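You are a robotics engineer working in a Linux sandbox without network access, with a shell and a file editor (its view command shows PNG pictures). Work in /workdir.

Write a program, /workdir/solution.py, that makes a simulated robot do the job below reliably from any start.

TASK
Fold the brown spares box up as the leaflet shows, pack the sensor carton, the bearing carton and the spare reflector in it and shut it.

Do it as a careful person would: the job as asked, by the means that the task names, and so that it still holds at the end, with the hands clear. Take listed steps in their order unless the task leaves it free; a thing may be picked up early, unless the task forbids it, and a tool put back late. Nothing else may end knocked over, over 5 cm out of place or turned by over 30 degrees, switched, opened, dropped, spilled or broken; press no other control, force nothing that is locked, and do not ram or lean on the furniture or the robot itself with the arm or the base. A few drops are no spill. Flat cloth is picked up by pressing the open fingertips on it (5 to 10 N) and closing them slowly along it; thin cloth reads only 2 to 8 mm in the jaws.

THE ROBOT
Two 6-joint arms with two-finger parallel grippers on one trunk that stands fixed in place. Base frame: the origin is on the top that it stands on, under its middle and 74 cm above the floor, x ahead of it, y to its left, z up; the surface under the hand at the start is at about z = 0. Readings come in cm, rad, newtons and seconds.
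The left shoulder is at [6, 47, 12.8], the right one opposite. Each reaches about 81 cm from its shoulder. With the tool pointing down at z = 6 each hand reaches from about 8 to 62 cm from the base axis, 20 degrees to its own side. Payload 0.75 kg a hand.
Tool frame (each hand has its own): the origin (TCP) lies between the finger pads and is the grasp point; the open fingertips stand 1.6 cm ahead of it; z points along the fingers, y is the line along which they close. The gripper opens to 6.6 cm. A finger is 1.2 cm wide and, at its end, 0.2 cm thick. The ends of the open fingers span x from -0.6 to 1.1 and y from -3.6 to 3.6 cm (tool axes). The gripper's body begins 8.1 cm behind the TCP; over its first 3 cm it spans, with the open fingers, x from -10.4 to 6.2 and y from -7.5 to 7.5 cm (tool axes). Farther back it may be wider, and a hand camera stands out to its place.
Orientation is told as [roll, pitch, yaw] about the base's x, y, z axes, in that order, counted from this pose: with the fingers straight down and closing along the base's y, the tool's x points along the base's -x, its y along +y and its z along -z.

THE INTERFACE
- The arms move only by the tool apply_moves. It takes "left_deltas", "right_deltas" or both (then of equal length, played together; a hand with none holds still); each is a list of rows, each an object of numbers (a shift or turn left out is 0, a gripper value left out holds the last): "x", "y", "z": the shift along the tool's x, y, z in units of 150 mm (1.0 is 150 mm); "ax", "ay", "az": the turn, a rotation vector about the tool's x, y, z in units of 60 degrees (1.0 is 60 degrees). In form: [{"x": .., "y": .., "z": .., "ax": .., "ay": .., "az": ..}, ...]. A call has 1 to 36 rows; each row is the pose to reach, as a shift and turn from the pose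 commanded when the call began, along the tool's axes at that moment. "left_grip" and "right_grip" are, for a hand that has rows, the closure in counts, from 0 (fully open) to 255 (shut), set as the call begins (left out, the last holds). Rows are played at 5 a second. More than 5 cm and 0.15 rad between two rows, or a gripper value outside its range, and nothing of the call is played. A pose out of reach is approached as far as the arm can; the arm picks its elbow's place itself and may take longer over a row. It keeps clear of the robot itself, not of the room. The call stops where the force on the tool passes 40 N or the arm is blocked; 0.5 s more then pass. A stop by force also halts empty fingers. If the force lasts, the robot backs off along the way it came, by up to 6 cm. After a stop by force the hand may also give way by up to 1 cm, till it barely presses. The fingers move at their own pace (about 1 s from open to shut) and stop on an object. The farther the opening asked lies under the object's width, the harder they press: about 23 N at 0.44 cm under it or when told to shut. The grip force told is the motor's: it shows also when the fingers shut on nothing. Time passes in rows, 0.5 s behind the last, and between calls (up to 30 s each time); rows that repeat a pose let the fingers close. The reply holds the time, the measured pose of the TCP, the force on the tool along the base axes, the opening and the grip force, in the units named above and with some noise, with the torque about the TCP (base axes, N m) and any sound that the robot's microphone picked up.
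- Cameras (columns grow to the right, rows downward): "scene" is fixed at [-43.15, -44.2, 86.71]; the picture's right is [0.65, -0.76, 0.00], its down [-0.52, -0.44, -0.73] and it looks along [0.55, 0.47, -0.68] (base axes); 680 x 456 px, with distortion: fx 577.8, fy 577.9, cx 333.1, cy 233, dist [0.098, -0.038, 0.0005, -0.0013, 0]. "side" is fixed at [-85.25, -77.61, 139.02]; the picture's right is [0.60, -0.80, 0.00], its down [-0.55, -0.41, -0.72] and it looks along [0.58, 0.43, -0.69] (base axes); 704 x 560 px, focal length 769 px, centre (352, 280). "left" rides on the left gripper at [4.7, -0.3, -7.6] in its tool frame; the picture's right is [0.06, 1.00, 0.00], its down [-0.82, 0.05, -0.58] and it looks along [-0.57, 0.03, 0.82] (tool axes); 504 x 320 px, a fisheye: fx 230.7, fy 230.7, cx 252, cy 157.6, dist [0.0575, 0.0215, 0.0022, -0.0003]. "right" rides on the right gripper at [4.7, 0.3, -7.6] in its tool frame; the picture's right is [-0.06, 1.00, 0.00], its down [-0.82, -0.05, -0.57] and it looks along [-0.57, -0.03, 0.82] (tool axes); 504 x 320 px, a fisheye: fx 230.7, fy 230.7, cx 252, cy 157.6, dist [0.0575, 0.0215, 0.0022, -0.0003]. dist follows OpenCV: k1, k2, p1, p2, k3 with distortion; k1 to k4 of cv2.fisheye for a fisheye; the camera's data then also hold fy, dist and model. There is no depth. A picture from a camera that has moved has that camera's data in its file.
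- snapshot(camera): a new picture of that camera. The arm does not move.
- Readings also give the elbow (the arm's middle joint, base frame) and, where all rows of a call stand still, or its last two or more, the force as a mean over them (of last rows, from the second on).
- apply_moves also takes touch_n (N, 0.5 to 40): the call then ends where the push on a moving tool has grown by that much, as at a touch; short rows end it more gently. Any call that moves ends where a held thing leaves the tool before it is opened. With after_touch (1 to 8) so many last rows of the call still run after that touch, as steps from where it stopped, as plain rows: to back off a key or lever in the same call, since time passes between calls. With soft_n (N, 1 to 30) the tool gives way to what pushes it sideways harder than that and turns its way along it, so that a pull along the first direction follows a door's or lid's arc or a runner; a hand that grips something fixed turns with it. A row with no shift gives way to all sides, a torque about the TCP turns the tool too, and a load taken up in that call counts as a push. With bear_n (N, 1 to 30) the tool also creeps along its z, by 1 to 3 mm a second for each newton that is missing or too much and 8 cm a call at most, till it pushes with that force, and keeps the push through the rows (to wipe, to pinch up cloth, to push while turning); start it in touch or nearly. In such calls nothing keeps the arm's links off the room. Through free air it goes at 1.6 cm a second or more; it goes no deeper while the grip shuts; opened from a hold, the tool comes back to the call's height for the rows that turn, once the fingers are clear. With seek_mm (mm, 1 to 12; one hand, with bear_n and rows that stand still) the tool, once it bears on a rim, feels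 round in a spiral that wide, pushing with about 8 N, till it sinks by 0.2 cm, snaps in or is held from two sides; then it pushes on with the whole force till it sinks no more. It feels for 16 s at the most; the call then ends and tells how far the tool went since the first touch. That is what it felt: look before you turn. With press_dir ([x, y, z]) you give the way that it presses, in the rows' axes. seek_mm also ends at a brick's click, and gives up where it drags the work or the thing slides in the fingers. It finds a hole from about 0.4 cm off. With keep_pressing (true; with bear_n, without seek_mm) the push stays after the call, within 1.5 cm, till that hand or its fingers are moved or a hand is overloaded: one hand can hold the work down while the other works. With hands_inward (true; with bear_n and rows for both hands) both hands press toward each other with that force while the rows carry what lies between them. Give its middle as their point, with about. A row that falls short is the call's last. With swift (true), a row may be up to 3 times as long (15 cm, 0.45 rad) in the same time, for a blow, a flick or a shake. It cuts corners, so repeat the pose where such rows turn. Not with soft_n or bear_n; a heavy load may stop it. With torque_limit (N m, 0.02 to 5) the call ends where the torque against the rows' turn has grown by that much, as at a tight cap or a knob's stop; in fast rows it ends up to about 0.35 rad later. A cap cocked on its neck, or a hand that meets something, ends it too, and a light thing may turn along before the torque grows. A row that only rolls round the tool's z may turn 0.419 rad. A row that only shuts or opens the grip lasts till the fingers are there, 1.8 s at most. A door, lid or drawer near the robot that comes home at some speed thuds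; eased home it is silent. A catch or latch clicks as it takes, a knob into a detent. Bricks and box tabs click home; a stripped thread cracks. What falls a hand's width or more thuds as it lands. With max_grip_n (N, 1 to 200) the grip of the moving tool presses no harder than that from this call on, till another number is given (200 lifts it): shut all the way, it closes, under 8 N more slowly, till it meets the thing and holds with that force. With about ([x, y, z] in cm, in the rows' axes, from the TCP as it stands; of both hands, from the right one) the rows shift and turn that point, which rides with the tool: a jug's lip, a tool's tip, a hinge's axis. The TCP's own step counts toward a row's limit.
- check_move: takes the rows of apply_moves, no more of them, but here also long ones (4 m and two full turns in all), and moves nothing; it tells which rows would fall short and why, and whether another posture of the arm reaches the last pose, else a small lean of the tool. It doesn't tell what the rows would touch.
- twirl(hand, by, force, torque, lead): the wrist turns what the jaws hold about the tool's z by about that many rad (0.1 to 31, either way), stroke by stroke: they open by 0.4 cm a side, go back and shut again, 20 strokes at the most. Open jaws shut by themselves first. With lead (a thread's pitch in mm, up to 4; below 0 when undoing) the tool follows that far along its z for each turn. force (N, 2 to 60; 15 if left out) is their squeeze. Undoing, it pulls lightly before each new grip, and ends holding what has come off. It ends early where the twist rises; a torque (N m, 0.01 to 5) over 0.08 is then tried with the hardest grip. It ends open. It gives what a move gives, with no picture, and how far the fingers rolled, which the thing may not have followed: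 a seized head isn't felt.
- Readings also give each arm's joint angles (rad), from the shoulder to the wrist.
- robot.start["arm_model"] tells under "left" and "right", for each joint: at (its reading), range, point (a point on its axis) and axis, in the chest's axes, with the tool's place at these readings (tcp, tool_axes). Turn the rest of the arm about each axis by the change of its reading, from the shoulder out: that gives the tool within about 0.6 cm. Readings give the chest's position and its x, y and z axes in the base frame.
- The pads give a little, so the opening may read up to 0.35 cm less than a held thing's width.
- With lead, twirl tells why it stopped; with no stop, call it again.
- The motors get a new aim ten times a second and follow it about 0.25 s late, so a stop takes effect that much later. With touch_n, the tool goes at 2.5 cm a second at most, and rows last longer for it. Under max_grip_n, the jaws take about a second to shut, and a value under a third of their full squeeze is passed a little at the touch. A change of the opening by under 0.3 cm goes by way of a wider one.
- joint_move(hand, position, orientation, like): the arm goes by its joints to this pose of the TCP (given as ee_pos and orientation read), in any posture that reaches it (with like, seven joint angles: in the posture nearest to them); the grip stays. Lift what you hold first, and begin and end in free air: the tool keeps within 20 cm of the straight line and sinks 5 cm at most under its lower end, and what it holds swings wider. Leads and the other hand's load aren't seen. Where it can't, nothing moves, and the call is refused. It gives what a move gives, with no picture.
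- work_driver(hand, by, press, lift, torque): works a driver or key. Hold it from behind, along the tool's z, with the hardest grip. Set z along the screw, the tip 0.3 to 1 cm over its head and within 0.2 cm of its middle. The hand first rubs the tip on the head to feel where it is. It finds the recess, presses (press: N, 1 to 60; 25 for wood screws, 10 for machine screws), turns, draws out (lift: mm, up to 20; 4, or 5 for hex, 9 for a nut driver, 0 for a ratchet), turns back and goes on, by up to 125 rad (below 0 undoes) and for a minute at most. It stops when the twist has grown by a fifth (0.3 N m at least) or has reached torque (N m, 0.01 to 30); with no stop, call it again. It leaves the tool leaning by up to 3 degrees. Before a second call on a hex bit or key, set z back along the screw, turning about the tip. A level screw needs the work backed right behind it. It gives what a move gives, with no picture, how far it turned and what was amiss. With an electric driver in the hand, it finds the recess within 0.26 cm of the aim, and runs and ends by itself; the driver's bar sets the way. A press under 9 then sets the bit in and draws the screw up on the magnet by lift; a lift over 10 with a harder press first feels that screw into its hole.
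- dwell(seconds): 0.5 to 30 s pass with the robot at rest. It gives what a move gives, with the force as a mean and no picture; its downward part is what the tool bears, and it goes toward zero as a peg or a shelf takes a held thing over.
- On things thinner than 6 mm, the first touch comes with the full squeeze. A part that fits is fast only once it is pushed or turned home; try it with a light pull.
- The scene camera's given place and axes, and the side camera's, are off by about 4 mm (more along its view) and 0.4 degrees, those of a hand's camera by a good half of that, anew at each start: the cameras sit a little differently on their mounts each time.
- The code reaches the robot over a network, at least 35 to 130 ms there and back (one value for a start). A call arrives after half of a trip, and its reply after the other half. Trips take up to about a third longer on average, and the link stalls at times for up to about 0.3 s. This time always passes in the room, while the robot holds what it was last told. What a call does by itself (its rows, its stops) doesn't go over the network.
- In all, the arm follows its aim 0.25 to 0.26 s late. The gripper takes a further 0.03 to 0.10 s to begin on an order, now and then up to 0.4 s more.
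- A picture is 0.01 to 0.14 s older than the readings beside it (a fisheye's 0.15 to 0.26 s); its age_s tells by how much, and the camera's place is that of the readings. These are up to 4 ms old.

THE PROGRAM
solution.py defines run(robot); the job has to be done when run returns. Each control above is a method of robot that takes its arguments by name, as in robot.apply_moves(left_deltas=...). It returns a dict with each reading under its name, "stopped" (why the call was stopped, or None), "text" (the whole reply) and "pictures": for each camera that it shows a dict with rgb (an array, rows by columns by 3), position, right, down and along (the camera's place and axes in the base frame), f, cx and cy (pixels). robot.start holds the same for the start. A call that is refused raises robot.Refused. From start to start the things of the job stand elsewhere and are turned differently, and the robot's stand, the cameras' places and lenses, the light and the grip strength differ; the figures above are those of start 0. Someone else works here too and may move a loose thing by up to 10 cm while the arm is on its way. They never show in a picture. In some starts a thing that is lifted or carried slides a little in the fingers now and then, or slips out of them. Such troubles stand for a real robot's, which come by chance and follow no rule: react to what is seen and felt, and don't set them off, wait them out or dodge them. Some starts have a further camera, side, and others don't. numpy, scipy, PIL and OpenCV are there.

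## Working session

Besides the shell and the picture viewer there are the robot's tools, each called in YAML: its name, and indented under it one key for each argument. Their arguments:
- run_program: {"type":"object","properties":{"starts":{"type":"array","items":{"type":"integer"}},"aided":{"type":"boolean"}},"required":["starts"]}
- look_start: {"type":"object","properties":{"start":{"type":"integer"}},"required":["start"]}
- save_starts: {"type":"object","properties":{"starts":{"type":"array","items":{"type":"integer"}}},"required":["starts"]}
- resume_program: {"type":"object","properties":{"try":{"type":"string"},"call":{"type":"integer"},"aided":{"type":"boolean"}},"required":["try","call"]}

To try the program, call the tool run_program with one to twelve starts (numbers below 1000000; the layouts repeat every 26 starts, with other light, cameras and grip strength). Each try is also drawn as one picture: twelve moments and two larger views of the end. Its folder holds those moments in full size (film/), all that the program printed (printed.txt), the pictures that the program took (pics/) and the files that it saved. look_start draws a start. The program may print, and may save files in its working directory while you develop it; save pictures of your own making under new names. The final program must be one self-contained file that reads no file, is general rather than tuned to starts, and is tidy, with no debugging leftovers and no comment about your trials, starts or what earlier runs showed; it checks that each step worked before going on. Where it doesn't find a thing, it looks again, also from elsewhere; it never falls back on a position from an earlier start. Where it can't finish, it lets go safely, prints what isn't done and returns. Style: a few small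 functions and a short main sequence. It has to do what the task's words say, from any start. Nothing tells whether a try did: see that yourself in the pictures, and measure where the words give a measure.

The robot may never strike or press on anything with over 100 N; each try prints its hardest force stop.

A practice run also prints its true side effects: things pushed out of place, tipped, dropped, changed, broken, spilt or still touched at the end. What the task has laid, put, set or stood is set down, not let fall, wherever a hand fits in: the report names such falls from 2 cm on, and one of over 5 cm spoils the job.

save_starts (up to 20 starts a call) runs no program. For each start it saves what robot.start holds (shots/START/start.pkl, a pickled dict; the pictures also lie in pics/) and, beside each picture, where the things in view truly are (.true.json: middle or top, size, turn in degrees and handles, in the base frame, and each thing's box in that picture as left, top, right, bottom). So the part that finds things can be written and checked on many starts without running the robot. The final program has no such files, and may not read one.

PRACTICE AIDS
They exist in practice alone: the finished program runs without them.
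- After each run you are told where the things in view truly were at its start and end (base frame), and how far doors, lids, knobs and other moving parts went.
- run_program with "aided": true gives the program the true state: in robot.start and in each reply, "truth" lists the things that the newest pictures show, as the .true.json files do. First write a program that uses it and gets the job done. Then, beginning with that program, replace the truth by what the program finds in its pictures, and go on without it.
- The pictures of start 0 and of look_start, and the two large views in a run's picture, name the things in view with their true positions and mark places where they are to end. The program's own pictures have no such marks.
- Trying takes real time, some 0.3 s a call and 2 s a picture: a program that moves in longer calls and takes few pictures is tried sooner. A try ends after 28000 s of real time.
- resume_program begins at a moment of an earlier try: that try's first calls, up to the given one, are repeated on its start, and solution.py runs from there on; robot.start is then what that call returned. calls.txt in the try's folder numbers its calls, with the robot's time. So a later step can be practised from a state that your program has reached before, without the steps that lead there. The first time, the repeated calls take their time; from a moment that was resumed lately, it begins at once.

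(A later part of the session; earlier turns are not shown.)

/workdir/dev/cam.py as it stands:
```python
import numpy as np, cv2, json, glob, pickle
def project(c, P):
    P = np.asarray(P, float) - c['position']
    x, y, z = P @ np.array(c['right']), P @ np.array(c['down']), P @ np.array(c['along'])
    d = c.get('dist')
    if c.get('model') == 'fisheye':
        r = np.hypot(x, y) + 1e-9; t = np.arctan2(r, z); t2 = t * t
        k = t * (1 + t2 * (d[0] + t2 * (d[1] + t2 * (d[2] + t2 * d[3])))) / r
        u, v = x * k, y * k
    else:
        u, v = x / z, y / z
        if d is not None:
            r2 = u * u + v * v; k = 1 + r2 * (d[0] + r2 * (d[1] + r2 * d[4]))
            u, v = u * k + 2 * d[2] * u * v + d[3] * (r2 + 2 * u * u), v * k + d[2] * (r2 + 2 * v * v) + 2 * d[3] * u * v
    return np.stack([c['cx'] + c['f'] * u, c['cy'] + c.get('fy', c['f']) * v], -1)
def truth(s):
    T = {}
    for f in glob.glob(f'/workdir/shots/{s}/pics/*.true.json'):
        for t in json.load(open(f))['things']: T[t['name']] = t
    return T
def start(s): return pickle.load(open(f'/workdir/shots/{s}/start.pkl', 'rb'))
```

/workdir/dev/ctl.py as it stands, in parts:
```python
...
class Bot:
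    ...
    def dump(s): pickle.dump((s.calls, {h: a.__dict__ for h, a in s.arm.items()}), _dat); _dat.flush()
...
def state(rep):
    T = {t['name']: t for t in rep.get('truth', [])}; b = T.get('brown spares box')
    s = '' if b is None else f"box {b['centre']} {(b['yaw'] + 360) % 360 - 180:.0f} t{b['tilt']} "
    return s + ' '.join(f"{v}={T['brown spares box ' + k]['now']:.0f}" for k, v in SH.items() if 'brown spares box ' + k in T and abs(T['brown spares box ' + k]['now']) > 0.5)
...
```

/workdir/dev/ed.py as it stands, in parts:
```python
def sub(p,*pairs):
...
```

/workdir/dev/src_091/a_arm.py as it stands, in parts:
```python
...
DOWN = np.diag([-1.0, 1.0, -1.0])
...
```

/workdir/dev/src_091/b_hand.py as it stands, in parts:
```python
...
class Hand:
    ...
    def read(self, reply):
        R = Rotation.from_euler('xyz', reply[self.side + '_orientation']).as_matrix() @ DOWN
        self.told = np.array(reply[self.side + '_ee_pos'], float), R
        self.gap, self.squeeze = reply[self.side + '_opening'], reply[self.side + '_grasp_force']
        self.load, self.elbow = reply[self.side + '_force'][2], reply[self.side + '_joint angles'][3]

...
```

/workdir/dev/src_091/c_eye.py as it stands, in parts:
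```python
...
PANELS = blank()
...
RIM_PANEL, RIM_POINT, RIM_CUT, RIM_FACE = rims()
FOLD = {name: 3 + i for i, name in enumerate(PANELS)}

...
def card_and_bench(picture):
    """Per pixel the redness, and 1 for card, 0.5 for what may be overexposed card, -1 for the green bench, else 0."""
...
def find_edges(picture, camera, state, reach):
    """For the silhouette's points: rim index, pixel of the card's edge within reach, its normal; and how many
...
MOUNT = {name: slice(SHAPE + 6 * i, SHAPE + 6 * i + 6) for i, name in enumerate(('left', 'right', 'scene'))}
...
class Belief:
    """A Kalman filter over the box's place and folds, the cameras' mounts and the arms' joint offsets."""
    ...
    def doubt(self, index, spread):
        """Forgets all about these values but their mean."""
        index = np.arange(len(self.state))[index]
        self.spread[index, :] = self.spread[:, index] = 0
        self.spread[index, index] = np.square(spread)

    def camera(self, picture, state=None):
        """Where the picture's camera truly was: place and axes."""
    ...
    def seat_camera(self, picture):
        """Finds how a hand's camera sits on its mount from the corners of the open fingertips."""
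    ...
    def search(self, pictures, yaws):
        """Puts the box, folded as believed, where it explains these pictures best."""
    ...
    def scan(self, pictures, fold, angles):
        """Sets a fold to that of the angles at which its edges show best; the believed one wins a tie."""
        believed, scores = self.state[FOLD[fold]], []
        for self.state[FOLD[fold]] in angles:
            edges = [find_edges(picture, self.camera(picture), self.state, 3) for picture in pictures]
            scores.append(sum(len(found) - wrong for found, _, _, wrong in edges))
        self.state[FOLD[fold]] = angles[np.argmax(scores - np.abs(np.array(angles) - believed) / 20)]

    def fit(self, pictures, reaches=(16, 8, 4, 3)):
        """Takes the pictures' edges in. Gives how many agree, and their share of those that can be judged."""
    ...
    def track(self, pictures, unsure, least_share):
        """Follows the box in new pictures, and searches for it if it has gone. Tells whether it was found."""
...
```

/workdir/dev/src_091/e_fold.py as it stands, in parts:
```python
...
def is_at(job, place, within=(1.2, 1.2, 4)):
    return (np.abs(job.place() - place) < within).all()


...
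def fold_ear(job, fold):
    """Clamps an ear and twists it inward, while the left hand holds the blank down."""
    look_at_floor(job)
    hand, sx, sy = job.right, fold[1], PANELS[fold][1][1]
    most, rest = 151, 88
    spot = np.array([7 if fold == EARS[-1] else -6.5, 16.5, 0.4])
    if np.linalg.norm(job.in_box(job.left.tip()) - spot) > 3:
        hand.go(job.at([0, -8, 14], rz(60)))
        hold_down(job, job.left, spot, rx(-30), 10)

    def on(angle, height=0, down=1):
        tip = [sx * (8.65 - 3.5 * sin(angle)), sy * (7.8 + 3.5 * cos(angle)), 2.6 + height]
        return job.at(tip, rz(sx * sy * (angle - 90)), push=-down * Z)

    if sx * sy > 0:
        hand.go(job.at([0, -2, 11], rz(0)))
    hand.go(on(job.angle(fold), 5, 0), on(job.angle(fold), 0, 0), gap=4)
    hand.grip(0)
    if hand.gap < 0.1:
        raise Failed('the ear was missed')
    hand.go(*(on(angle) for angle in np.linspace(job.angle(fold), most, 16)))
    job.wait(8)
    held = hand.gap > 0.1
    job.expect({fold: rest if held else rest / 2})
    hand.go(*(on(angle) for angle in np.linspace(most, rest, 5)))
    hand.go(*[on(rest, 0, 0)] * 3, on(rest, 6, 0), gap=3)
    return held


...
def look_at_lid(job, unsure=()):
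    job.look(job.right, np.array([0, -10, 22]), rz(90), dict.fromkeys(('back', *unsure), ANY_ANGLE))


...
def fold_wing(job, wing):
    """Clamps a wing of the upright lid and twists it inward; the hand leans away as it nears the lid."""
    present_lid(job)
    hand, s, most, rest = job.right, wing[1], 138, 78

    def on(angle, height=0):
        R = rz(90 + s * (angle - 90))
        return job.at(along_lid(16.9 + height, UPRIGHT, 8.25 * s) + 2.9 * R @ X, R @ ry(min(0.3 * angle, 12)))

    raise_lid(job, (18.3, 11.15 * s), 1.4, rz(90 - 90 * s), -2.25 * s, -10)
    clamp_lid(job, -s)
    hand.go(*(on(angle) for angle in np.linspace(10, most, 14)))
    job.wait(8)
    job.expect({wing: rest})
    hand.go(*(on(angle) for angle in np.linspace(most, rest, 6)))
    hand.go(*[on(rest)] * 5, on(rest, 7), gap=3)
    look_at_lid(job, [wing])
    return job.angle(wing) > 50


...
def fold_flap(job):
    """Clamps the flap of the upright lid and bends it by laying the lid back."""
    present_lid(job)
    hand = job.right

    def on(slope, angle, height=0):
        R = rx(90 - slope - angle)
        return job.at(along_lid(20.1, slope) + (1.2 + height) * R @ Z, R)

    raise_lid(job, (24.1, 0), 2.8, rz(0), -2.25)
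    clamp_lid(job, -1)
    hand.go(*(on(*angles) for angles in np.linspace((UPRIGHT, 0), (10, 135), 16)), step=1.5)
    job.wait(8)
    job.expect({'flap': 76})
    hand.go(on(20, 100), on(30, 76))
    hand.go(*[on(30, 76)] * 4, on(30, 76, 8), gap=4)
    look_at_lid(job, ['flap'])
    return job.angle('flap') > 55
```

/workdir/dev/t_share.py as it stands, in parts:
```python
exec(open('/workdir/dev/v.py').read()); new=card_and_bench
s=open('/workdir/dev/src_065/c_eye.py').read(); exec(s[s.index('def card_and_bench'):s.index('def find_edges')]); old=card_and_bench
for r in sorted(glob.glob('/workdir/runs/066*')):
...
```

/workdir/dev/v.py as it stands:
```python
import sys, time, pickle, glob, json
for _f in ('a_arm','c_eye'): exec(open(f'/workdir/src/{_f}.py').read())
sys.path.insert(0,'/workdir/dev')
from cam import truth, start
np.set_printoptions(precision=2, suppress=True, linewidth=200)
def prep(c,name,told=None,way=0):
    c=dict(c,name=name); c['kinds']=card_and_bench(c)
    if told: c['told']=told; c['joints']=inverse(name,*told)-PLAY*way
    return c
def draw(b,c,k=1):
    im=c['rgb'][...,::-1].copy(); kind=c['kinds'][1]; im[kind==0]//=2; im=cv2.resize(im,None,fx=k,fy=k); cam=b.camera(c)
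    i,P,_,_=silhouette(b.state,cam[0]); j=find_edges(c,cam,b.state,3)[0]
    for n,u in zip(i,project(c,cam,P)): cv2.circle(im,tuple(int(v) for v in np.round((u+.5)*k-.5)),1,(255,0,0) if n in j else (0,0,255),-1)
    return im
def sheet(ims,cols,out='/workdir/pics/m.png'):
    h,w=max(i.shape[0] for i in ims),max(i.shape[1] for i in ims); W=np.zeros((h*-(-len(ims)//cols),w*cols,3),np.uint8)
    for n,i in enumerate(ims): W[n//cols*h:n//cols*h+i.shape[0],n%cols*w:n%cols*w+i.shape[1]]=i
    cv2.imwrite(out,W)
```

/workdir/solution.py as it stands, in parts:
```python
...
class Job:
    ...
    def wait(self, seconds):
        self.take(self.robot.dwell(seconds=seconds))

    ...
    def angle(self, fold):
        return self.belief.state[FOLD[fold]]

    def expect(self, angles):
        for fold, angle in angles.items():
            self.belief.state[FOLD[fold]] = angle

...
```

```bash
cd /workdir && cat > dev/rep.py <<'E'
exec(open('/workdir/dev/v.py').read())
import os
def loader(run,st):
    S=pickle.load(open(f'/workdir/shots/{st}/start.pkl','rb'))
    M={}
    for h in 'left','right':
        c=S['pictures'][h]; R=Rotation.from_euler('xyz',S[h+'_orientation']).as_matrix()@DOWN; p=np.array(S[h+'_ee_pos'])
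        M[h]=R.T@(np.array(c['position'])-p), R.T@np.c_[c['right'],c['down'],c['along']]
    def load(n):
        f=glob.glob(f'/workdir/runs/{run}_start{st}/pics/{n:03d}_*.png')[0]; name=f[:-4].split('_')[-1]
        j=f[:-4]+'.json'
        c=json.load(open(j)) if os.path.exists(j) else dict(S['pictures'][name])
        c={k:np.array(v) if isinstance(v,list) else v for k,v in c.items()}
        c['rgb']=cv2.imread(f)[...,::-1].copy(); told=None
        if name in M:
            A=np.c_[c['right'],c['down'],c['along']]; U,_,V=np.linalg.svd(A@M[name][1].T); R=U@V; told=c['position']-R@M[name][0],R
        return prep(c,name,told)
    return load
def calib(b,load,first,R,L):
    P=[load(first)]; b.state[:3]=(16.5,-17.5,0); b.search(P,np.arange(-180,180,5)); b.doubt(slice(0,3),[1.5,1.5,5]); print(b.fit(P),b.state[:3])
    for h,N in ('right',R),('left',L):
        P=[load(n) for n in N]
        if not b.state[MOUNT[h]].any(): any(b.seat_camera(p) for p in P)
        print([round(float(b.fit([p],(40,28,16,8,4,3))[1]),2) for p in P])
if __name__=='__main__':
    for st,a,c in (208,(3,(6,10),(17,21)),(47,(51,54,58,62),(69,73,76))),(218,(4,(7,11),(18,22)),(50,(54,57,61,65),(72,76,79))):
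        b=Belief(); load=loader('092',st); calib(b,load,*a); calib(b,load,*c)
        pickle.dump((b.state,b.spread),open(f'/tmp/b{st}.pkl','wb'))
E
python3 dev/rep.py
cat > /tmp/r2.py <<'E'
__name__='x'
exec(open('/workdir/dev/rep.py').read())
b=Belief(); b.state,b.spread=pickle.load(open('/tmp/b208.pkl','rb')); load=loader('092',208)
b.state[:3]=19.3,-6.5,0
for k in PANELS:
    if k[0] in('side','front ear','back ear'): b.state[FOLD[k]]=89
for k,v in {'front':90,'top':80,'inner':100,'back':40,('wing',1):89,('wing',-1):88}.items(): b.state[FOLD[k]]=v
A=np.arange(0,101,4); W=('wing',-1)
for n in 446,469,491,513,535,645:
    P=[load(n),load(n+1)]; b.state[FOLD[W]]=88
    print(n,b.track(P,{'back':A,W:A},0.75),b.state[:3],[round(b.state[FOLD[k]]) for k in ('back',('wing',1),W)])
s0=b.state.copy()
for a in range(40,101,4):
    b.state[FOLD[W]]=a; print(a,[(len(e[0]),int(e[3])) for p in P for e in [find_edges(p,b.camera(p),b.state,3)]])
b.state=s0
sheet([draw(b,P[0],2)[:400,250:800],draw(b,P[1],4)[880:1280,1200:1900]],2)
E
python3 /tmp/r2.py
```

```text
(np.int64(163), np.float64(0.9532163742690059)) [ 19.73 -10.02   5.05]
[1.0, 0.99]
[0.98, 0.99]
(np.int64(178), np.float64(0.9888888888888889)) [ 16.98 -16.95  -1.18]
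[0.99, 1.0, 1.0, 1.0]
[0.99, 1.0, 1.0]
(np.int64(142), np.float64(0.9594594594594594)) [ 12.6  -18.62  25.13]
[0.99, 0.98]
[0.98, 1.0]
(np.int64(152), np.float64(0.9559748427672956)) [ 15.8  -18.29   4.98]
[0.99, 1.0, 1.0, 0.92]
[0.99, 1.0, 0.83]
446 True [18.89 -6.86  0.72] [42, 90, 68]
469 True [18.89 -6.81  0.85] [42, 90, 68]
491 True [18.87 -6.78  0.97] [42, 90, 60]
513 True [18.88 -6.74  1.08] [42, 90, 60]
535 True [18.9 -6.7  1.1] [42, 90, 68]
645 True [18.94 -6.67  1.49] [42, 90, 68]
40 [(129, 9), (200, 26)]
44 [(129, 10), (200, 26)]
48 [(129, 9), (200, 26)]
52 [(129, 9), (200, 26)]
56 [(129, 10), (200, 26)]
60 [(130, 10), (200, 26)]
64 [(130, 9), (200, 26)]
68 [(130, 9), (177, 26)]
72 [(130, 9), (177, 26)]
76 [(131, 8), (177, 26)]
80 [(132, 7), (177, 26)]
84 [(133, 6), (177, 26)]
88 [(138, 0), (177, 26)]
92 [(138, 0), (177, 26)]
96 [(137, 0), (177, 26)]
100 [(138, 5), (177, 26)]
```

View /workdir/pics/m.png

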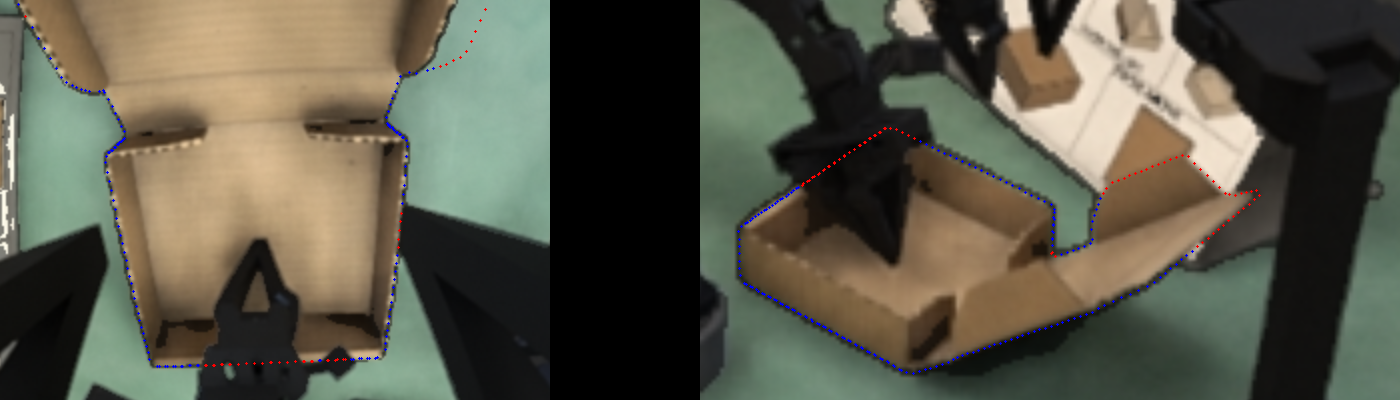

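```bash
cd /workdir && cat dev/ed.py | head -12; python3 - <<'E'
import sys; sys.path.insert(0,'/workdir/dev')
from ed import sub
sub('c_eye.py',"scores.append(sum(len(found) - wrong for found, _, _, wrong in edges))","scores.append(sum(len(np.unique(RIM_SPOT[found], axis=0)) - wrong for found, _, _, wrong in edges))",
"FOLD = {name","RIM_SPOT = RIM_POINT[:, :2] // 0.6  # the two rims at a crease share their spots\nFOLD = {name")
E
cat > /tmp/r3.py <<'E'
__name__='x'
exec(open('/workdir/dev/rep.py').read())
A=np.arange(0,101,4)
for st,W,N,a0 in (208,('wing',-1),(446,469,491,513,535,645),88),(218,'flap',(503,507,523,677),76):
    b=Belief(); b.state,b.spread=pickle.load(open(f'/tmp/b{st}.pkl','rb')); load=loader('092',st)
    b.state[:3]=19.3,-6.5,0
    for k in PANELS:
        if k[0] in('side','front ear','back ear'): b.state[FOLD[k]]=89
    for k,v in {'front':90,'top':80,'inner':100,'back':40,('wing',1):89,('wing',-1):88}.items(): b.state[FOLD[k]]=v
    for n in N:
        P=[load(n),load(n+1)]; b.state[FOLD[W]]=a0
        print(n,b.track(P,{'back':A,W:A},0.75),b.state[:3],[round(b.state[FOLD[k]]) for k in ('back',('wing',1),W)])
        if n==503:
            s0=b.state.copy()
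            for a in range(0,101,8):
                b.state[FOLD[W]]=a; print(a,[(len(e[0]),len(np.unique(RIM_SPOT[e[0]],axis=0)),int(e[3])) for p in P for e in [find_edges(p,b.camera(p),b.state,3)]])
            b.state=s0
            sheet([draw(b,P[0],2)[:400,250:800],draw(b,P[1],4)[800:1250,1000:1700]],2)
E
python3 /tmp/r3.py
```

```text
def sub(p,*pairs):
    p='/workdir/src/'+p; s=open(p).read()
    for a,b in zip(pairs[::2],pairs[1::2]):
        if isinstance(a,tuple):
            i=s.index(a[0]); j=s.index(a[1],i+1) if a[1] else len(s); s=s[:i]+b+s[j:]
        else:
            assert s.count(a)==1,(s.count(a),a); s=s.replace(a,b)
    open(p,'w').write(s)
446 True [18.9  -6.86  0.7 ] [42, 90, 89]
469 True [18.9 -6.8  0.9] [42, 91, 92]
491 True [18.91 -6.75  0.96] [42, 91, 91]
513 True [18.93 -6.71  1.05] [42, 91, 91]
535 True [18.94 -6.7   1.14] [42, 91, 91]
645 True [18.98 -6.66  1.54] [42, 91, 92]
503 True [19.11 -5.29  0.41] [23, 92, 18]
0 [(123, 101, 0), (135, 131, 4)]
8 [(123, 101, 0), (136, 132, 3)]
16 [(123, 101, 0), (139, 135, 1)]
24 [(123, 101, 0), (140, 135, 1)]
32 [(123, 101, 0), (154, 128, 1)]
40 [(123, 101, 0), (154, 128, 1)]
48 [(123, 101, 0), (154, 128, 1)]
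56 [(123, 101, 0), (154, 128, 1)]
64 [(123, 101, 0), (153, 128, 1)]
72 [(123, 101, 0), (153, 128, 1)]
80 [(123, 101, 0), (131, 128, 1)]
88 [(123, 101, 0), (131, 128, 1)]
96 [(123, 101, 0), (131, 128, 1)]
507 True [19.12 -5.29  0.38] [23, 92, 18]
523 True [19.07 -4.97  0.48] [17, 90, 32]
677 True [19.13 -5.62  0.23] [15, 90, 36]
```

View /workdir/pics/m.png

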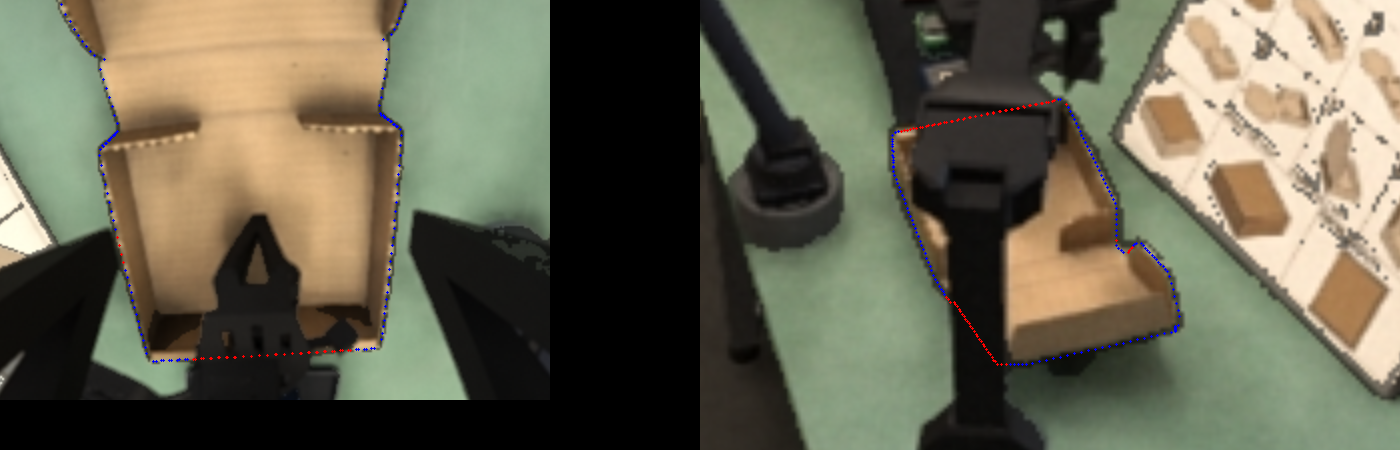

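```bash
cd /workdir && cat > dev/t_scan.py <<'E'
exec(open('/workdir/dev/v.py').read())
NEW=RIM_SPOT; OLD=np.c_[np.arange(len(NEW)),np.arange(len(NEW))]
N={('side',1):'S+',('side',-1):'S-','front':'FW','back':'BW','lid':'LID',('wing',1):'W+',('wing',-1):'W-','flap':'FL'}
part=int(sys.argv[1]); runs=sorted(sum((glob.glob(f'/workdir/runs/{r}_*') for r in sys.argv[2:]),[]))[part::2]
for r in runs:
    f=open(r+'/looks.pkl','rb'); P={}
    try:
        while True:
            d=pickle.load(f)
            if d[0]=='pic': P[d[1]['call']]=d[1]
            elif d[2] and list(d[2])!=['back']:
                pics=[]
                for n in d[1]:
                    c=dict(P[n]); c['rgb']=cv2.imdecode(c['rgb'],1); c['kinds']=card_and_bench(c); pics.append(c)
                T=pics[-1]['true'][1]; res=[]
                for RIM_SPOT in OLD,NEW:
                    b=Belief(); b.state,b.spread=d[3].copy(),d[4].copy(); b.track(pics,d[2],0.75); res.append(b.state)
                for k in d[2]: print(r[14:],d[1][0],N[k],round(T.get(N[k],0)-(T.get('t',0) if k=='back' else 0)),round(res[0][FOLD[k]]),round(res[1][FOLD[k]]),flush=True)
    except EOFError: pass
E
export OMP_NUM_THREADS=1 OPENBLAS_NUM_THREADS=1
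(timeout 560 python3 dev/t_scan.py 0 084 090 091 > /tmp/s0.txt &  timeout 560 python3 dev/t_scan.py 1 084 090 091 > /tmp/s1.txt; wait)
cat > /tmp/sum.py <<'E'
import numpy as np
L=[l.split() for f in ('/tmp/s0.txt','/tmp/s1.txt') for l in open(f)]
print(len({l[0] for l in L}),'runs')
for k in sorted({l[2] for l in L}):
    A=np.array([[int(x) for x in l[3:]] for l in L if l[2]==k]); e=A[:,1:]-A[:,:1]
    print(k,len(A),'rms',np.sqrt((e**2).mean(0)).round(1),'max',np.abs(e).max(0))
for l in L:
    if max(abs(int(l[4])-int(l[3])),abs(int(l[5])-int(l[3])))>8: print(*l)
E
python3 /tmp/sum.py; for d in runs/09[01]_*; do grep "fold_flap\|fold_wing" $d/log.txt | grep -v "^#" | grep -o "w[0-9.]*/[0-9]*" | grep "w0.[1-9]" | sort | head -1 | tr '\n' ' '; done; grep -h "^!!.*\(fold_flap\|fold_wing\)" runs/08*/log.txt runs/09[01]*/log.txt | cut -c1-120 | head
```

```text
35 runs
BW 179 rms [0.9 0.9] max [2 2]
FL 32 rms [2.9 7. ] max [11 36]
FW 121 rms [9.1 9.1] max [26 26]
LID 32 rms [5.1 4.9] max [8 8]
S+ 82 rms [1.4 1.4] max [4 4]
S- 81 rms [2.1 2. ] max [9 9]
W+ 72 rms [1.7 1.7] max [4 4]
W- 75 rms [4.2 2.4] max [18  7]
090_start146 456 FL 77 76 41
090_start148 188 S- 20 11 11
084_start112 316 FW 53 27 27
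084_start112 320 FW 53 27 27
084_start112 324 FW 53 27 27
084_start112 328 FW 53 27 27
084_start112 342 FW 52 27 27
084_start112 346 FW 52 27 27
084_start112 350 FW 52 27 27
084_start112 354 FW 52 27 27
084_start112 368 FW 52 27 27
084_start112 372 FW 52 27 27
084_start112 376 FW 52 27 27
084_start112 380 FW 52 27 27
084_start112 394 FW 52 27 27
084_start112 398 FW 51 27 27
084_start112 402 FW 51 27 27
084_start112 406 FW 51 27 27
084_start32 427 W- 89 80 88
084_start32 450 W- 90 80 89
084_start32 472 W- 90 80 89
084_start32 494 W- 91 80 89
084_start32 516 W- 91 80 90
090_start131 462 W- 90 72 92
090_start131 523 FL 77 88 69
w0.18/32 w0.18/33 w0.18/33 w0.23/20 w0.18/33 w0.17/33 w0.19/28 w0.18/32 w0.18/32 w0.20/24 w0.20/18 w0.19/27 w0.17/30 w0.21/22 w0.17/33 w0.18/31 w0.18/29 w0.18/26 w0.19/30 w0.20/21 w0.18/32 w0.20/21 w0.17/32 w0.19/25 !! 450 fold_wing:980 right hand out of reach, approached as far as the arm can: row 8 (row 8: the arm would meet the rob
!! FAILED 450 a move fell short ['once:1399', 'fold_wing:980', 'go:180', 'move:533']
!! FAILED 473 stopped in row 18 (right hand): the force on the tool passed ['fold_wing:978', 'raise_lid:956', 'go:180', 
!! FAILED 491 stopped in row 17 (right hand): the force on the tool passed ['fold_wing:978', 'raise_lid:956', 'go:180', 
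!! FAILED 509 stopped in row 17 (right hand): the force on the tool passed ['fold_wing:978', 'raise_lid:956', 'go:180', 
!! FAILED 527 stopped in row 17 (right hand): the force on the tool passed ['fold_wing:978', 'raise_lid:956', 'go:180', 
```

```bash
cd /workdir && python3 - <<'E'
import sys; sys.path.insert(0,'/workdir/dev')
from ed import sub
sub('e_fold.py',
"""    job.wait(8)
    job.expect({'flap': 76})
""","""    job.wait(8)
    held = hand.gap > 0.1
    job.expect({'flap': 76})
""",
"""    look_at_lid(job, ['flap'])
    return job.angle('flap') > 55""","""    look_at_lid(job, [] if held else ['flap'])  # the jaws tell more than the outline, which may hide the flap
    return held or job.angle('flap') > 55""",
"""    job.wait(8)
    job.expect({wing: rest})
""","""    job.wait(8)
    held = hand.gap > 0.1
    job.expect({wing: rest})
""",
"""    look_at_lid(job, [wing])
    return job.angle(wing) > 50""","""    look_at_lid(job, [] if held else [wing])
    return held or job.angle(wing) > 50""",
"""    look_at_lid(job, [wing])
    return held and is_at(job, place, (0.7, 1.5, 3.5)) and job.angle(wing) > (70 if job.attempt > 1 else 86)""",
"""    look_at_lid(job, [wing])
    return held and is_at(job, place, (0.7, 1.5, 3.5)) and (job.angle(wing) > 86 or job.attempt > 1)""")
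E
python3 - <<'E'
import glob,re
for fn in 'fold_flap','fold_wing':
    G=[]
    for d in sorted(glob.glob('/workdir/runs/09[01]_*')+glob.glob('/workdir/runs/08[14]_*')):
        src=open(d+'/solution.py').read().split('\n')
        for l in open(d+'/log.txt'):
            m=re.match(rf'  \d+ {fn}:(\d+)',l)
            if m and 'wait(8)' in src[int(m[1])-1]: G.append(float(re.findall(r'w([\d.]+)/',l)[-1]))
    print(fn,len(G),sorted(G)[:5],sorted(G)[-5:])
E
./mk final && rm -rf dev/src_093 && cp -r src dev/src_093
```

```text
fold_flap 40 [0.17, 0.17, 0.17, 0.17, 0.18] [0.21, 0.21, 0.21, 0.21, 0.22]
fold_wing 83 [0.17, 0.17, 0.17, 0.17, 0.17] [0.22, 0.23, 0.23, 0.23, 0.24]
```

run_program:
  starts: [235,237,239,241,243,245,247,249,251,253,255,257]

```text
start 235: the program ran to its end; ended at 1267 s after 574 calls; force stops 0; side effects: none; picture: runs/094_start235/film.png
truly, at the start (base frame, cm): brown spares box middle [10.5, -16.2, 0.2], turned 169.0 degrees; sensor carton middle [5.9, 30.7, 1.5], turned 2.0 degrees; brown spares box inside top [10.4, -16.3, 0.3], turned 169.0 degrees; bearing carton middle [5.8, 22.7, 1.4], turned 2.0 degrees; spare reflector middle [5.7, 14.7, 1.3], turned -5.0 degrees; orange wiper middle [30.2, 40.7, 1.9], its own corners [[20.3, 38.6, 2.6], [21.5, 46.3, 0.1], [40.1, 50.6, 0.1], [27.3, 36.2, 1.0]], 28% lying open; blue t-shirt middle [52.2, 42.6, 4.6], its own corners (two of the hem, then the upper outer ends) [[42.3, 46.9, 0.2], [45.5, 45.0, 0.1], [42.5, 38.6, 3.1], [42.5, 40.1, 0.4]], the middle of its top edge [58.0, 40.4, 7.9], 13% lying open; brown spares box left lid wing middle [16.4, -38.6, 0.2], turned to 0.0 degrees (shut 90.0, open 0.0); brown spares box left back ear middle [19.4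, -28.6, 0.2], turned to 0.0 degrees (shut 90.0, open 0.0); brown spares box left side middle [21.3, -18.2, 0.2], turned to 0.0 degrees (shut 90.0, open 0.0); brown spares box lid middle [6.6, -36.4, 0.2], turned to 0.0 degrees (shut 90.0, open 0.0); spares tray middle [5.8, 22.7, 0.7], turned -1.0 degrees; leaflet middle [43.3, -7.2, 13.3], turned -98.0 degrees; brown spares box back wall middle [8.5, -26.6, 0.2], turned to -0.0 degrees (shut 90.0, open 0.0)
truly, at the end (base frame, cm): brown spares box middle [18.8, -5.8, 0.2], turned 179.0 degrees; sensor carton middle [15.8, -8.7, 1.4], turned -1.0 degrees; brown spares box inside top [18.8, -5.9, 0.3], turned 179.0 degrees; bearing carton middle [23.3, -6.3, 1.3], turned 0.0 degrees; spare reflector middle [15.8, -3.4, 1.2], turned -1.0 degrees; orange wiper middle [30.2, 40.7, 1.9], its own corners [[20.3, 38.6, 2.6], [21.5, 46.3, 0.1], [40.1, 50.6, 0.1], [27.3, 36.2, 1.0]], 28% lying open; blue t-shirt middle [52.2, 42.6, 4.6], its own corners (two of the hem, then the upper outer ends) [[42.3, 46.9, 0.2], [45.5, 45.0, 0.1], [42.5, 38.6, 3.1], [42.5, 40.1, 0.4]], the middle of its top edge [58.0, 40.4, 7.9], 13% lying open; brown spares box left back ear middle [24.6, -13.7, 2.6], turned to 89.7 degrees (shut 90.0, open 0.0); brown spares box back wall middle [18.7, -14.0, 2.6], turned to 87.5 degrees (shut 90.0, open 0.0); brown spares box right back ear middle [12.7, -13.5, 2.6], turned to 89.7 degrees (shut 90.0, open 0.0); brown spares box lid middle [18.8, -6.5, 4.6], turned to 94.9 degrees (shut 90.0, open 0.0); leaflet middle [43.9, -7.2, 13.3], turned -97.0 degrees; brown spares box left lid wing middle [27.1, -6.4, 2.8], turned to 87.8 degrees (shut 90.0, open 0.0); brown spares box left side middle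 [27.5, -5.9, 2.6], turned to 89.6 degrees (shut 90.0, open 0.0); spares tray middle [5.8, 22.7, 0.7], turned -1.0 degrees; brown spares box right lid wing middle [10.6, -6.1, 2.8], turned to 87.8 degrees (shut 90.0, open 0.0)
truly, parts that move: brown spares box left lid wing turns from 90 (shut) to 0 (open) degrees: 0 at the start, 0 to 146.7 on the way, 87.8 at the end; brown spares box left back ear turns from 90 (shut) to 0 (open) degrees: 0 at the start, -0.8 to 150.7 on the way, 89.7 at the end; brown spares box left side turns from 90 (shut) to 0 (open) degrees: 0 at the start, 0 to 130.3 on the way, 89.6 at the end; brown spares box lid turns from 90 (shut) to 0 (open) degrees: 0 at the start, -0.8 to 94.9 on the way, 94.9 at the end; brown spares box back wall turns from 90 (shut) to 0 (open) degrees: -0 at the start, -1.6 to 90.5 on the way, 87.5 at the end; brown spares box right lid wing turns from 90 (shut) to 0 (open) degrees: 0 at the start, 0 to 148.1 on the way, 87.8 at the end; brown spares box left front ear turns from 90 (shut) to 0 (open) degrees: -0 at the start, -1.2 to 147.6 on the way, 89.6 at the end; brown spares box front wall turns from 90 (shut) to 0 (open) degrees: -0 at the start, -2.3 to 90.6 on the way, 89.5 at the end

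start 237: the program ran to its end; ended at 231 s after 182 calls; force stops 0; side effects: none; picture: runs/094_start237/film.png
truly, at the start (base frame, cm): brown spares box middle [12.8, -22.0, 0.2], turned 171.0 degrees; sensor carton middle [13.1, 16.1, 1.5], turned 176.0 degrees; brown spares box inside top [12.8, -22.1, 0.3], turned 171.0 degrees; bearing carton middle [14.1, 24.0, 1.4], turned 176.0 degrees; spare reflector middle [15.1, 31.9, 1.3], turned 169.0 degrees; orange wiper middle [35.2, 35.7, 1.9], its own corners [[25.3, 33.6, 2.6], [26.5, 41.3, 0.1], [45.1, 45.6, 0.1], [32.3, 31.2, 1.0]], 28% lying open; leaflet middle [48.3, -19.1, 13.3], turned -86.0 degrees; brown spares box left front ear middle [25.4, -13.0, 0.2], turned to -0.0 degrees (shut 90.0, open 0.0); brown spares box inner wall middle [15.2, -6.1, 0.2], turned to 0.0 degrees (shut 90.0, open 0.0); brown spares box wall top middle [14.8, -8.8, 0.2], turned to -0.0 degrees (shut 90.0, open 0.0); brown spares box front wall middle [14.4, -11.5, 0.2], turned to -0.0 degrees (shut 90.0, open 0.0); brown spares box left side middle [23.8, -23.6, 0.2], turned to 0.0 degrees (shut 90.0, open 0.0); blue t-shirt middle [57.2, 37.6, 4.6], its own corners (two of the hem, then the upper outer ends) [[47.3, 41.9, 0.2], [50.5, 40.0, 0.1], [47.5, 33.6, 3.1], [47.5, 35.1, 0.4]], the middle of its top edge [63.0, 35.4, 7.9], 13% lying open; spares tray middle [14.1, 24.0, 0.7], turned 173.0 degrees; brown spares box right front ear middle [3.5, -9.7, 0.2], turned to -0.0 degrees (shut 90.0, open 0.0); brown spares box left back ear middle [22.1, -34.0, 0.2], turned to 0.0 degrees (shut 90.0, open 0.0)
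truly, at the end (base frame, cm): brown spares box middle [12.8, -22.0, 0.2], turned 171.0 degrees; sensor carton middle [13.1, 16.1, 1.5], turned 176.0 degrees; brown spares box inside top [12.8, -22.1, 0.3], turned 171.0 degrees; bearing carton middle [14.1, 24.0, 1.4], turned 176.0 degrees; spare reflector middle [15.1, 31.9, 1.3], turned 169.0 degrees; orange wiper middle [35.2, 35.7, 1.9], its own corners [[25.3, 33.6, 2.6], [26.5, 41.3, 0.1], [45.1, 45.6, 0.1], [32.3, 31.2, 1.0]], 28% lying open; brown spares box left back ear middle [22.1, -34.0, 0.2], turned to 0.0 degrees (shut 90.0, open 0.0); brown spares box left lid wing middle [19.6, -44.2, 0.2], turned to 0.0 degrees (shut 90.0, open 0.0); brown spares box left side middle [23.8, -23.6, 0.2], turned to 0.0 degrees (shut 90.0, open 0.0); brown spares box lid middle [9.7, -42.4, 0.2], turned to 0.0 degrees (shut 90.0, open 0.0); brown spares box back wall middle [11.2, -32.4, 0.2], turned to -0.0 degrees (shut 90.0, open 0.0); blue t-shirt middle [57.2, 37.6, 4.6], its own corners (two of the hem, then the upper outer ends) [[47.3, 41.9, 0.2], [50.5, 40.0, 0.1], [47.5, 33.6, 3.1], [47.5, 35.1, 0.4]], the middle of its top edge [63.0, 35.4, 7.9], 13% lying open; brown spares box lid flap middle [8.2, -51.8, 0.2], turned to 0.0 degrees (shut 90.0, open 0.0); leaflet middle [48.3, -19.1, 13.3], turned -86.0 degrees; spares tray middle [14.1, 24.0, 0.7], turned 173.0 degrees; brown spares box left front ear middle [25.4, -13.0, 0.2], turned to -0.0 degrees (shut 90.0, open 0.0)
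truly, parts that move: brown spares box left front ear turns from 90 (shut) to 0 (open) degrees: -0 at the start, -0 to -0 on the way, -0 at the end; brown spares box inner wall turns from 90 (shut) to 0 (open) degrees: 0 at the start, 0 to 0 on the way, 0 at the end; brown spares box wall top turns from 90 (shut) to 0 (open) degrees: -0 at the start, -0 to -0 on the way, -0 at the end; brown spares box front wall turns from 90 (shut) to 0 (open) degrees: -0 at the start, -0 to -0 on the way, -0 at the end; brown spares box left side turns from 90 (shut) to 0 (open) degrees: 0 at the start, 0 to 0 on the way, 0 at the end; brown spares box right front ear turns from 90 (shut) to 0 (open) degrees: -0 at the start, -0 to -0 on the way, -0 at the end; brown spares box left back ear turns from 90 (shut) to 0 (open) degrees: 0 at the start, 0 to 0 on the way, 0 at the end; brown spares box left lid wing turns from 90 (shut) to 0 (open) degrees: 0 at the start, 0 to 0 on the way, 0 at the end
Not done: finding the blank, placing the blank, the sides, the ears, the front wall, the back wall, the wings, the flap, packing the sensor carton, packing the bearing carton, packing the spare reflector, shutting the lid, clearing the hands

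start 239: the program ran to its end; ended at 1165 s after 569 calls; force stops 0; side effects: none; picture: runs/094_start239/film.png
truly, at the start (base frame, cm): brown spares box middle [20.8, -12.3, 0.2], turned -170.0 degrees; sensor carton middle [9.0, 15.6, 1.5], turned 178.0 degrees; brown spares box inside top [20.8, -12.4, 0.3], turned -170.0 degrees; bearing carton middle [9.6, 23.6, 1.4], turned 178.0 degrees; spare reflector middle [10.3, 31.6, 1.3], turned 171.0 degrees; orange wiper middle [35.2, 40.7, 1.9], its own corners [[25.3, 38.6, 2.6], [26.5, 46.3, 0.1], [45.1, 50.6, 0.1], [32.3, 36.2, 1.0]], 28% lying open; brown spares box lid flap middle [25.8, -42.1, 0.2], turned to 0.0 degrees (shut 90.0, open 0.0); brown spares box left lid wing middle [34.2, -31.2, 0.2], turned to 0.0 degrees (shut 90.0, open 0.0); blue t-shirt middle [57.2, 42.6, 4.6], its own corners (two of the hem, then the upper outer ends) [[47.3, 46.9, 0.2], [50.5, 45.0, 0.1], [47.5, 38.6, 3.1], [47.5, 40.1, 0.4]], the middle of its top edge [63.0, 40.4, 7.9], 13% lying open; brown spares box lid middle [24.2, -32.6, 0.2], turned to 0.0 degrees (shut 90.0, open 0.0); brown spares box left back ear middle [33.4, -20.8, 0.2], turned to 0.0 degrees (shut 90.0, open 0.0); brown spares box right lid wing middle [14.4, -34.6, 0.2], turned to 0.0 degrees (shut 90.0, open 0.0); brown spares box back wall middle [22.6, -22.7, 0.2], turned to -0.0 degrees (shut 90.0, open 0.0); leaflet middle [47.1, -11.3, 13.3], turned -79.0 degrees; brown spares box right back ear middle [11.7, -24.5, 0.2], turned to 0.0 degrees (shut 90.0, open 0.0); brown spares box left side middle [31.7, -10.4, 0.2], turned to 0.0 degrees (shut 90.0, open 0.0)
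truly, at the end (base frame, cm): brown spares box middle [19.2, -6.5, 0.2], turned 179.0 degrees; sensor carton middle [16.0, -9.6, 1.4], turned 180.0 degrees; brown spares box inside top [19.2, -6.7, 0.3], turned 179.0 degrees; bearing carton middle [23.1, -7.0, 1.3], turned 179.0 degrees; spare reflector middle [16.3, -4.2, 1.2], turned 180.0 degrees; orange wiper middle [35.2, 40.7, 1.9], its own corners [[25.3, 38.6, 2.6], [26.5, 46.3, 0.1], [45.1, 50.6, 0.1], [32.3, 36.2, 1.0]], 28% lying open; blue t-shirt middle [57.2, 42.6, 4.6], its own corners (two of the hem, then the upper outer ends) [[47.3, 46.9, 0.2], [50.5, 45.0, 0.1], [47.5, 38.6, 3.1], [47.5, 40.1, 0.4]], the middle of its top edge [63.0, 40.4, 7.9], 13% lying open; brown spares box left back ear middle [25.1, -14.4, 2.6], turned to 89.7 degrees (shut 90.0, open 0.0); brown spares box back wall middle [19.1, -14.8, 2.6], turned to 87.5 degrees (shut 90.0, open 0.0); brown spares box right back ear middle [13.1, -14.3, 2.6], turned to 89.7 degrees (shut 90.0, open 0.0); leaflet middle [47.3, -11.3, 13.3], turned -79.0 degrees; spares tray middle [9.6, 23.6, 0.7], turned 175.0 degrees; brown spares box lid middle [19.2, -7.2, 4.7], turned to 94.7 degrees (shut 90.0, open 0.0); brown spares box left lid wing middle [27.5, -7.1, 2.8], turned to 87.8 degrees (shut 90.0, open 0.0); brown spares box left side middle [27.9, -6.6, 2.6], turned to 89.6 degrees (shut 90.0, open 0.0); brown spares box right lid wing middle [11.0, -6.9, 2.8], turned to 88.8 degrees (shut 90.0, open 0.0)
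truly, parts that move: brown spares box lid flap turns from 90 (shut) to 0 (open) degrees: 0 at the start, -16.2 to 135.8 on the way, 85.1 at the end; brown spares box left lid wing turns from 90 (shut) to 0 (open) degrees: 0 at the start, -0.5 to 147.9 on the way, 87.8 at the end; brown spares box lid turns from 90 (shut) to 0 (open) degrees: 0 at the start, -0.9 to 94.7 on the way, 94.7 at the end; brown spares box left back ear turns from 90 (shut) to 0 (open) degrees: 0 at the start, -0.2 to 151.8 on the way, 89.7 at the end; brown spares box right lid wing turns from 90 (shut) to 0 (open) degrees: 0 at the start, 0 to 153.5 on the way, 88.8 at the end; brown spares box back wall turns from 90 (shut) to 0 (open) degrees: -0 at the start, -1.5 to 90.6 on the way, 87.5 at the end; brown spares box right back ear turns from 90 (shut) to 0 (open) degrees: 0 at the start, -1 to 148.8 on the way, 89.7 at the end; brown spares box left side turns from 90 (shut) to 0 (open) degrees: 0 at the start, 0 to 132.3 on the way, 89.6 at the end

start 241: the program ran to its end; ended at 1242 s after 580 calls; force stops 0; side effects: none; picture: runs/094_start241/film.png
truly, at the start (base frame, cm): brown spares box middle [7.3, -16.9, 0.2], turned 167.0 degrees; sensor carton middle [25.7, 15.9, 1.5], turned -80.0 degrees; brown spares box inside top [7.3, -17.1, 0.3], turned 167.0 degrees; bearing carton middle [17.8, 14.9, 1.4], turned -80.0 degrees; spare reflector middle [9.9, 14.0, 1.3], turned -87.0 degrees; brown spares box left front ear middle [20.5, -8.9, 0.2], turned to -0.0 degrees (shut 90.0, open 0.0); brown spares box left side middle [18.1, -19.4, 0.2], turned to -0.0 degrees (shut 90.0, open 0.0); leaflet middle [47.4, -14.0, 13.3], turned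 -100.0 degrees; brown spares box front wall middle [9.7, -6.6, 0.2], turned to -0.0 degrees (shut 90.0, open 0.0); brown spares box wall top middle [10.3, -4.0, 0.2], turned to -0.0 degrees (shut 90.0, open 0.0); spares tray middle [17.8, 14.9, 0.7], turned -83.0 degrees; brown spares box inner wall middle [10.9, -1.3, 0.2], turned to 0.0 degrees (shut 90.0, open 0.0); brown spares box left back ear middle [15.7, -29.7, 0.2], turned to 0.0 degrees (shut 90.0, open 0.0); orange wiper middle [35.2, 35.7, 1.9], its own corners [[25.3, 33.6, 2.6], [26.5, 41.3, 0.1], [45.1, 45.6, 0.1], [32.3, 31.2, 1.0]], 28% lying open; brown spares box back wall middle [4.9, -27.2, 0.2], turned to -0.0 degrees (shut 90.0, open 0.0); brown spares box right front ear middle [-1.1, -4.0, 0.2], turned to -0.0 degrees (shut 90.0, open 0.0)
truly, at the end (base frame, cm): brown spares box middle [19.1, -5.9, 0.2], turned 180.0 degrees; sensor carton middle [16.1, -9.0, 1.4], turned -1.0 degrees; brown spares box inside top [19.1, -6.1, 0.3], turned 180.0 degrees; bearing carton middle [23.1, -6.4, 1.3], turned -90.0 degrees; spare reflector middle [16.5, -3.7, 1.2], turned 1.0 degrees; orange wiper middle [35.2, 35.7, 1.9], its own corners [[25.3, 33.6, 2.6], [26.5, 41.3, 0.1], [45.1, 45.6, 0.1], [32.3, 31.2, 1.0]], 28% lying open; blue t-shirt middle [57.2, 37.6, 4.6], its own corners (two of the hem, then the upper outer ends) [[47.3, 41.9, 0.2], [50.5, 40.0, 0.1], [47.5, 33.6, 3.1], [47.5, 35.1, 0.4]], the middle of its top edge [63.0, 35.4, 7.9], 13% lying open; brown spares box left back ear middle [25.0, -13.8, 2.6], turned to 89.4 degrees (shut 90.0, open 0.0); brown spares box back wall middle [19.0, -14.2, 2.6], turned to 87.5 degrees (shut 90.0, open 0.0); leaflet middle [47.4, -14.0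, 13.3], turned -100.0 degrees; brown spares box right back ear middle [13.0, -13.8, 2.6], turned to 89.4 degrees (shut 90.0, open 0.0); brown spares box lid middle [19.1, -6.7, 4.7], turned to 94.4 degrees (shut 90.0, open 0.0); brown spares box left lid wing middle [27.3, -6.5, 2.8], turned to 90.1 degrees (shut 90.0, open 0.0); spares tray middle [17.8, 15.0, 0.7], turned -83.0 degrees; brown spares box left side middle [27.7, -6.0, 2.6], turned to 89.6 degrees (shut 90.0, open 0.0); brown spares box right lid wing middle [10.8, -6.4, 2.8], turned to 89.3 degrees (shut 90.0, open 0.0)
truly, parts that move: brown spares box left front ear turns from 90 (shut) to 0 (open) degrees: -0 at the start, -1.2 to 144 on the way, 89.6 at the end; brown spares box left side turns from 90 (shut) to 0 (open) degrees: -0 at the start, -0 to 132.5 on the way, 89.6 at the end; brown spares box front wall turns from 90 (shut) to 0 (open) degrees: -0 at the start, -1.2 to 90.5 on the way, 89.5 at the end; brown spares box wall top turns from 90 (shut) to 0 (open) degrees: -0 at the start, -0.4 to 98.2 on the way, 79.7 at the end; brown spares box inner wall turns from 90 (shut) to 0 (open) degrees: 0 at the start, 0 to 107.7 on the way, 99.3 at the end; brown spares box left back ear turns from 90 (shut) to 0 (open) degrees: 0 at the start, 0 to 149.4 on the way, 89.4 at the end; brown spares box back wall turns from 90 (shut) to 0 (open) degrees: -0 at the start, -1.4 to 90.6 on the way, 87.5 at the end; brown spares box right front ear turns from 90 (shut) to 0 (open) degrees: -0 at the start, -0.6 to 143.7 on the way, 89.6 at the end

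start 243: the program ran to its end; ended at 1198 s after 573 calls; force stops 0; side effects: none; picture: runs/094_start243/film.png
truly, at the start (base frame, cm): brown spares box middle [17.2, -22.3, 0.2], turned -175.0 degrees; sensor carton middle [34.7, 11.8, 1.5], turned -91.0 degrees; brown spares box inside top [17.3, -22.5, 0.3], turned -175.0 degrees; bearing carton middle [26.7, 12.4, 1.4], turned -91.0 degrees; spare reflector middle [18.7, 13.0, 1.3], turned -98.0 degrees; spares tray middle [26.7, 12.4, 0.7], turned -94.0 degrees; brown spares box left front ear middle [27.3, -10.6, 0.2], turned to -0.0 degrees (shut 90.0, open 0.0); brown spares box inner wall middle [15.9, -6.3, 0.2], turned to 0.0 degrees (shut 90.0, open 0.0); leaflet middle [48.7, -24.8, 13.3], turned -94.0 degrees; brown spares box left side middle [28.3, -21.3, 0.2], turned to 0.0 degrees (shut 90.0, open 0.0); brown spares box wall top middle [16.1, -9.0, 0.2], turned to -0.0 degrees (shut 90.0, open 0.0); brown spares box left back ear middle [29.2, -31.8, 0.2], turned to 0.0 degrees (shut 90.0, open 0.0); brown spares box front wall middle [16.3, -11.8, 0.2], turned to -0.0 degrees (shut 90.0, open 0.0); brown spares box back wall middle [18.2, -32.8, 0.2], turned to -0.0 degrees (shut 90.0, open 0.0); orange wiper middle [35.2, 35.7, 1.9], its own corners [[25.3, 33.6, 2.6], [26.5, 41.3, 0.1], [45.1, 45.6, 0.1], [32.3, 31.2, 1.0]], 28% lying open; brown spares box left lid wing middle [29.1, -42.3, 0.2], turned to 0.0 degrees (shut 90.0, open 0.0)
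truly, at the end (base frame, cm): brown spares box middle [19.6, -6.6, 0.2], turned -180.0 degrees; sensor carton middle [16.3, -9.8, 1.4], turned 180.0 degrees; brown spares box inside top [19.6, -6.7, 0.3], turned -180.0 degrees; bearing carton middle [23.3, -7.2, 1.3], turned -180.0 degrees; spare reflector middle [16.3, -4.3, 1.2], turned 180.0 degrees; orange wiper middle [35.2, 35.7, 1.9], its own corners [[25.3, 33.6, 2.6], [26.5, 41.3, 0.1], [45.1, 45.6, 0.1], [32.3, 31.2, 1.0]], 28% lying open; leaflet middle [48.7, -24.8, 13.3], turned -94.0 degrees; blue t-shirt middle [57.2, 37.6, 4.6], its own corners (two of the hem, then the upper outer ends) [[47.3, 41.9, 0.2], [50.5, 40.0, 0.1], [47.5, 33.6, 3.1], [47.5, 35.1, 0.4]], the middle of its top edge [63.0, 35.4, 7.9], 13% lying open; brown spares box left back ear middle [25.5, -14.4, 2.6], turned to 89.7 degrees (shut 90.0, open 0.0); brown spares box back wall middle [19.6, -14.8, 2.6], turned to 87.5 degrees (shut 90.0, open 0.0); brown spares box right back ear middle [13.6, -14.4, 2.6], turned to 89.7 degrees (shut 90.0, open 0.0); brown spares box lid middle [19.6, -7.3, 4.6], turned to 94.7 degrees (shut 90.0, open 0.0); brown spares box left lid wing middle [27.8, -7.0, 2.8], turned to 87.8 degrees (shut 90.0, open 0.0); spares tray middle [26.7, 12.4, 0.7], turned -94.0 degrees; brown spares box left side middle [28.2, -6.6, 2.6], turned to 89.6 degrees (shut 90.0, open 0.0); brown spares box right lid wing middle [11.4, -7.0, 2.8], turned to 89.9 degrees (shut 90.0, open 0.0)
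truly, parts that move: brown spares box left front ear turns from 90 (shut) to 0 (open) degrees: -0 at the start, -1.4 to 149.5 on the way, 89.6 at the end; brown spares box inner wall turns from 90 (shut) to 0 (open) degrees: 0 at the start, 0 to 106.5 on the way, 98.6 at the end; brown spares box left side turns from 90 (shut) to 0 (open) degrees: 0 at the start, 0 to 132.3 on the way, 89.6 at the end; brown spares box wall top turns from 90 (shut) to 0 (open) degrees: -0 at the start, -0.4 to 98.3 on the way, 80.4 at the end; brown spares box left back ear turns from 90 (shut) to 0 (open) degrees: 0 at the start, 0 to 148.5 on the way, 89.7 at the end; brown spares box front wall turns from 90 (shut) to 0 (open) degrees: -0 at the start, -3 to 90.5 on the way, 89.5 at the end; brown spares box back wall turns from 90 (shut) to 0 (open) degrees: -0 at the start, -1.6 to 90.5 on the way, 87.5 at the end; brown spares box left lid wing turns from 90 (shut) to 0 (open) degrees: 0 at the start, -0.3 to 147.2 on the way, 87.8 at the end

start 245: the program ran to its end; ended at 1358 s after 626 calls; force stops 0; side effects: none; picture: runs/094_start245/film.png
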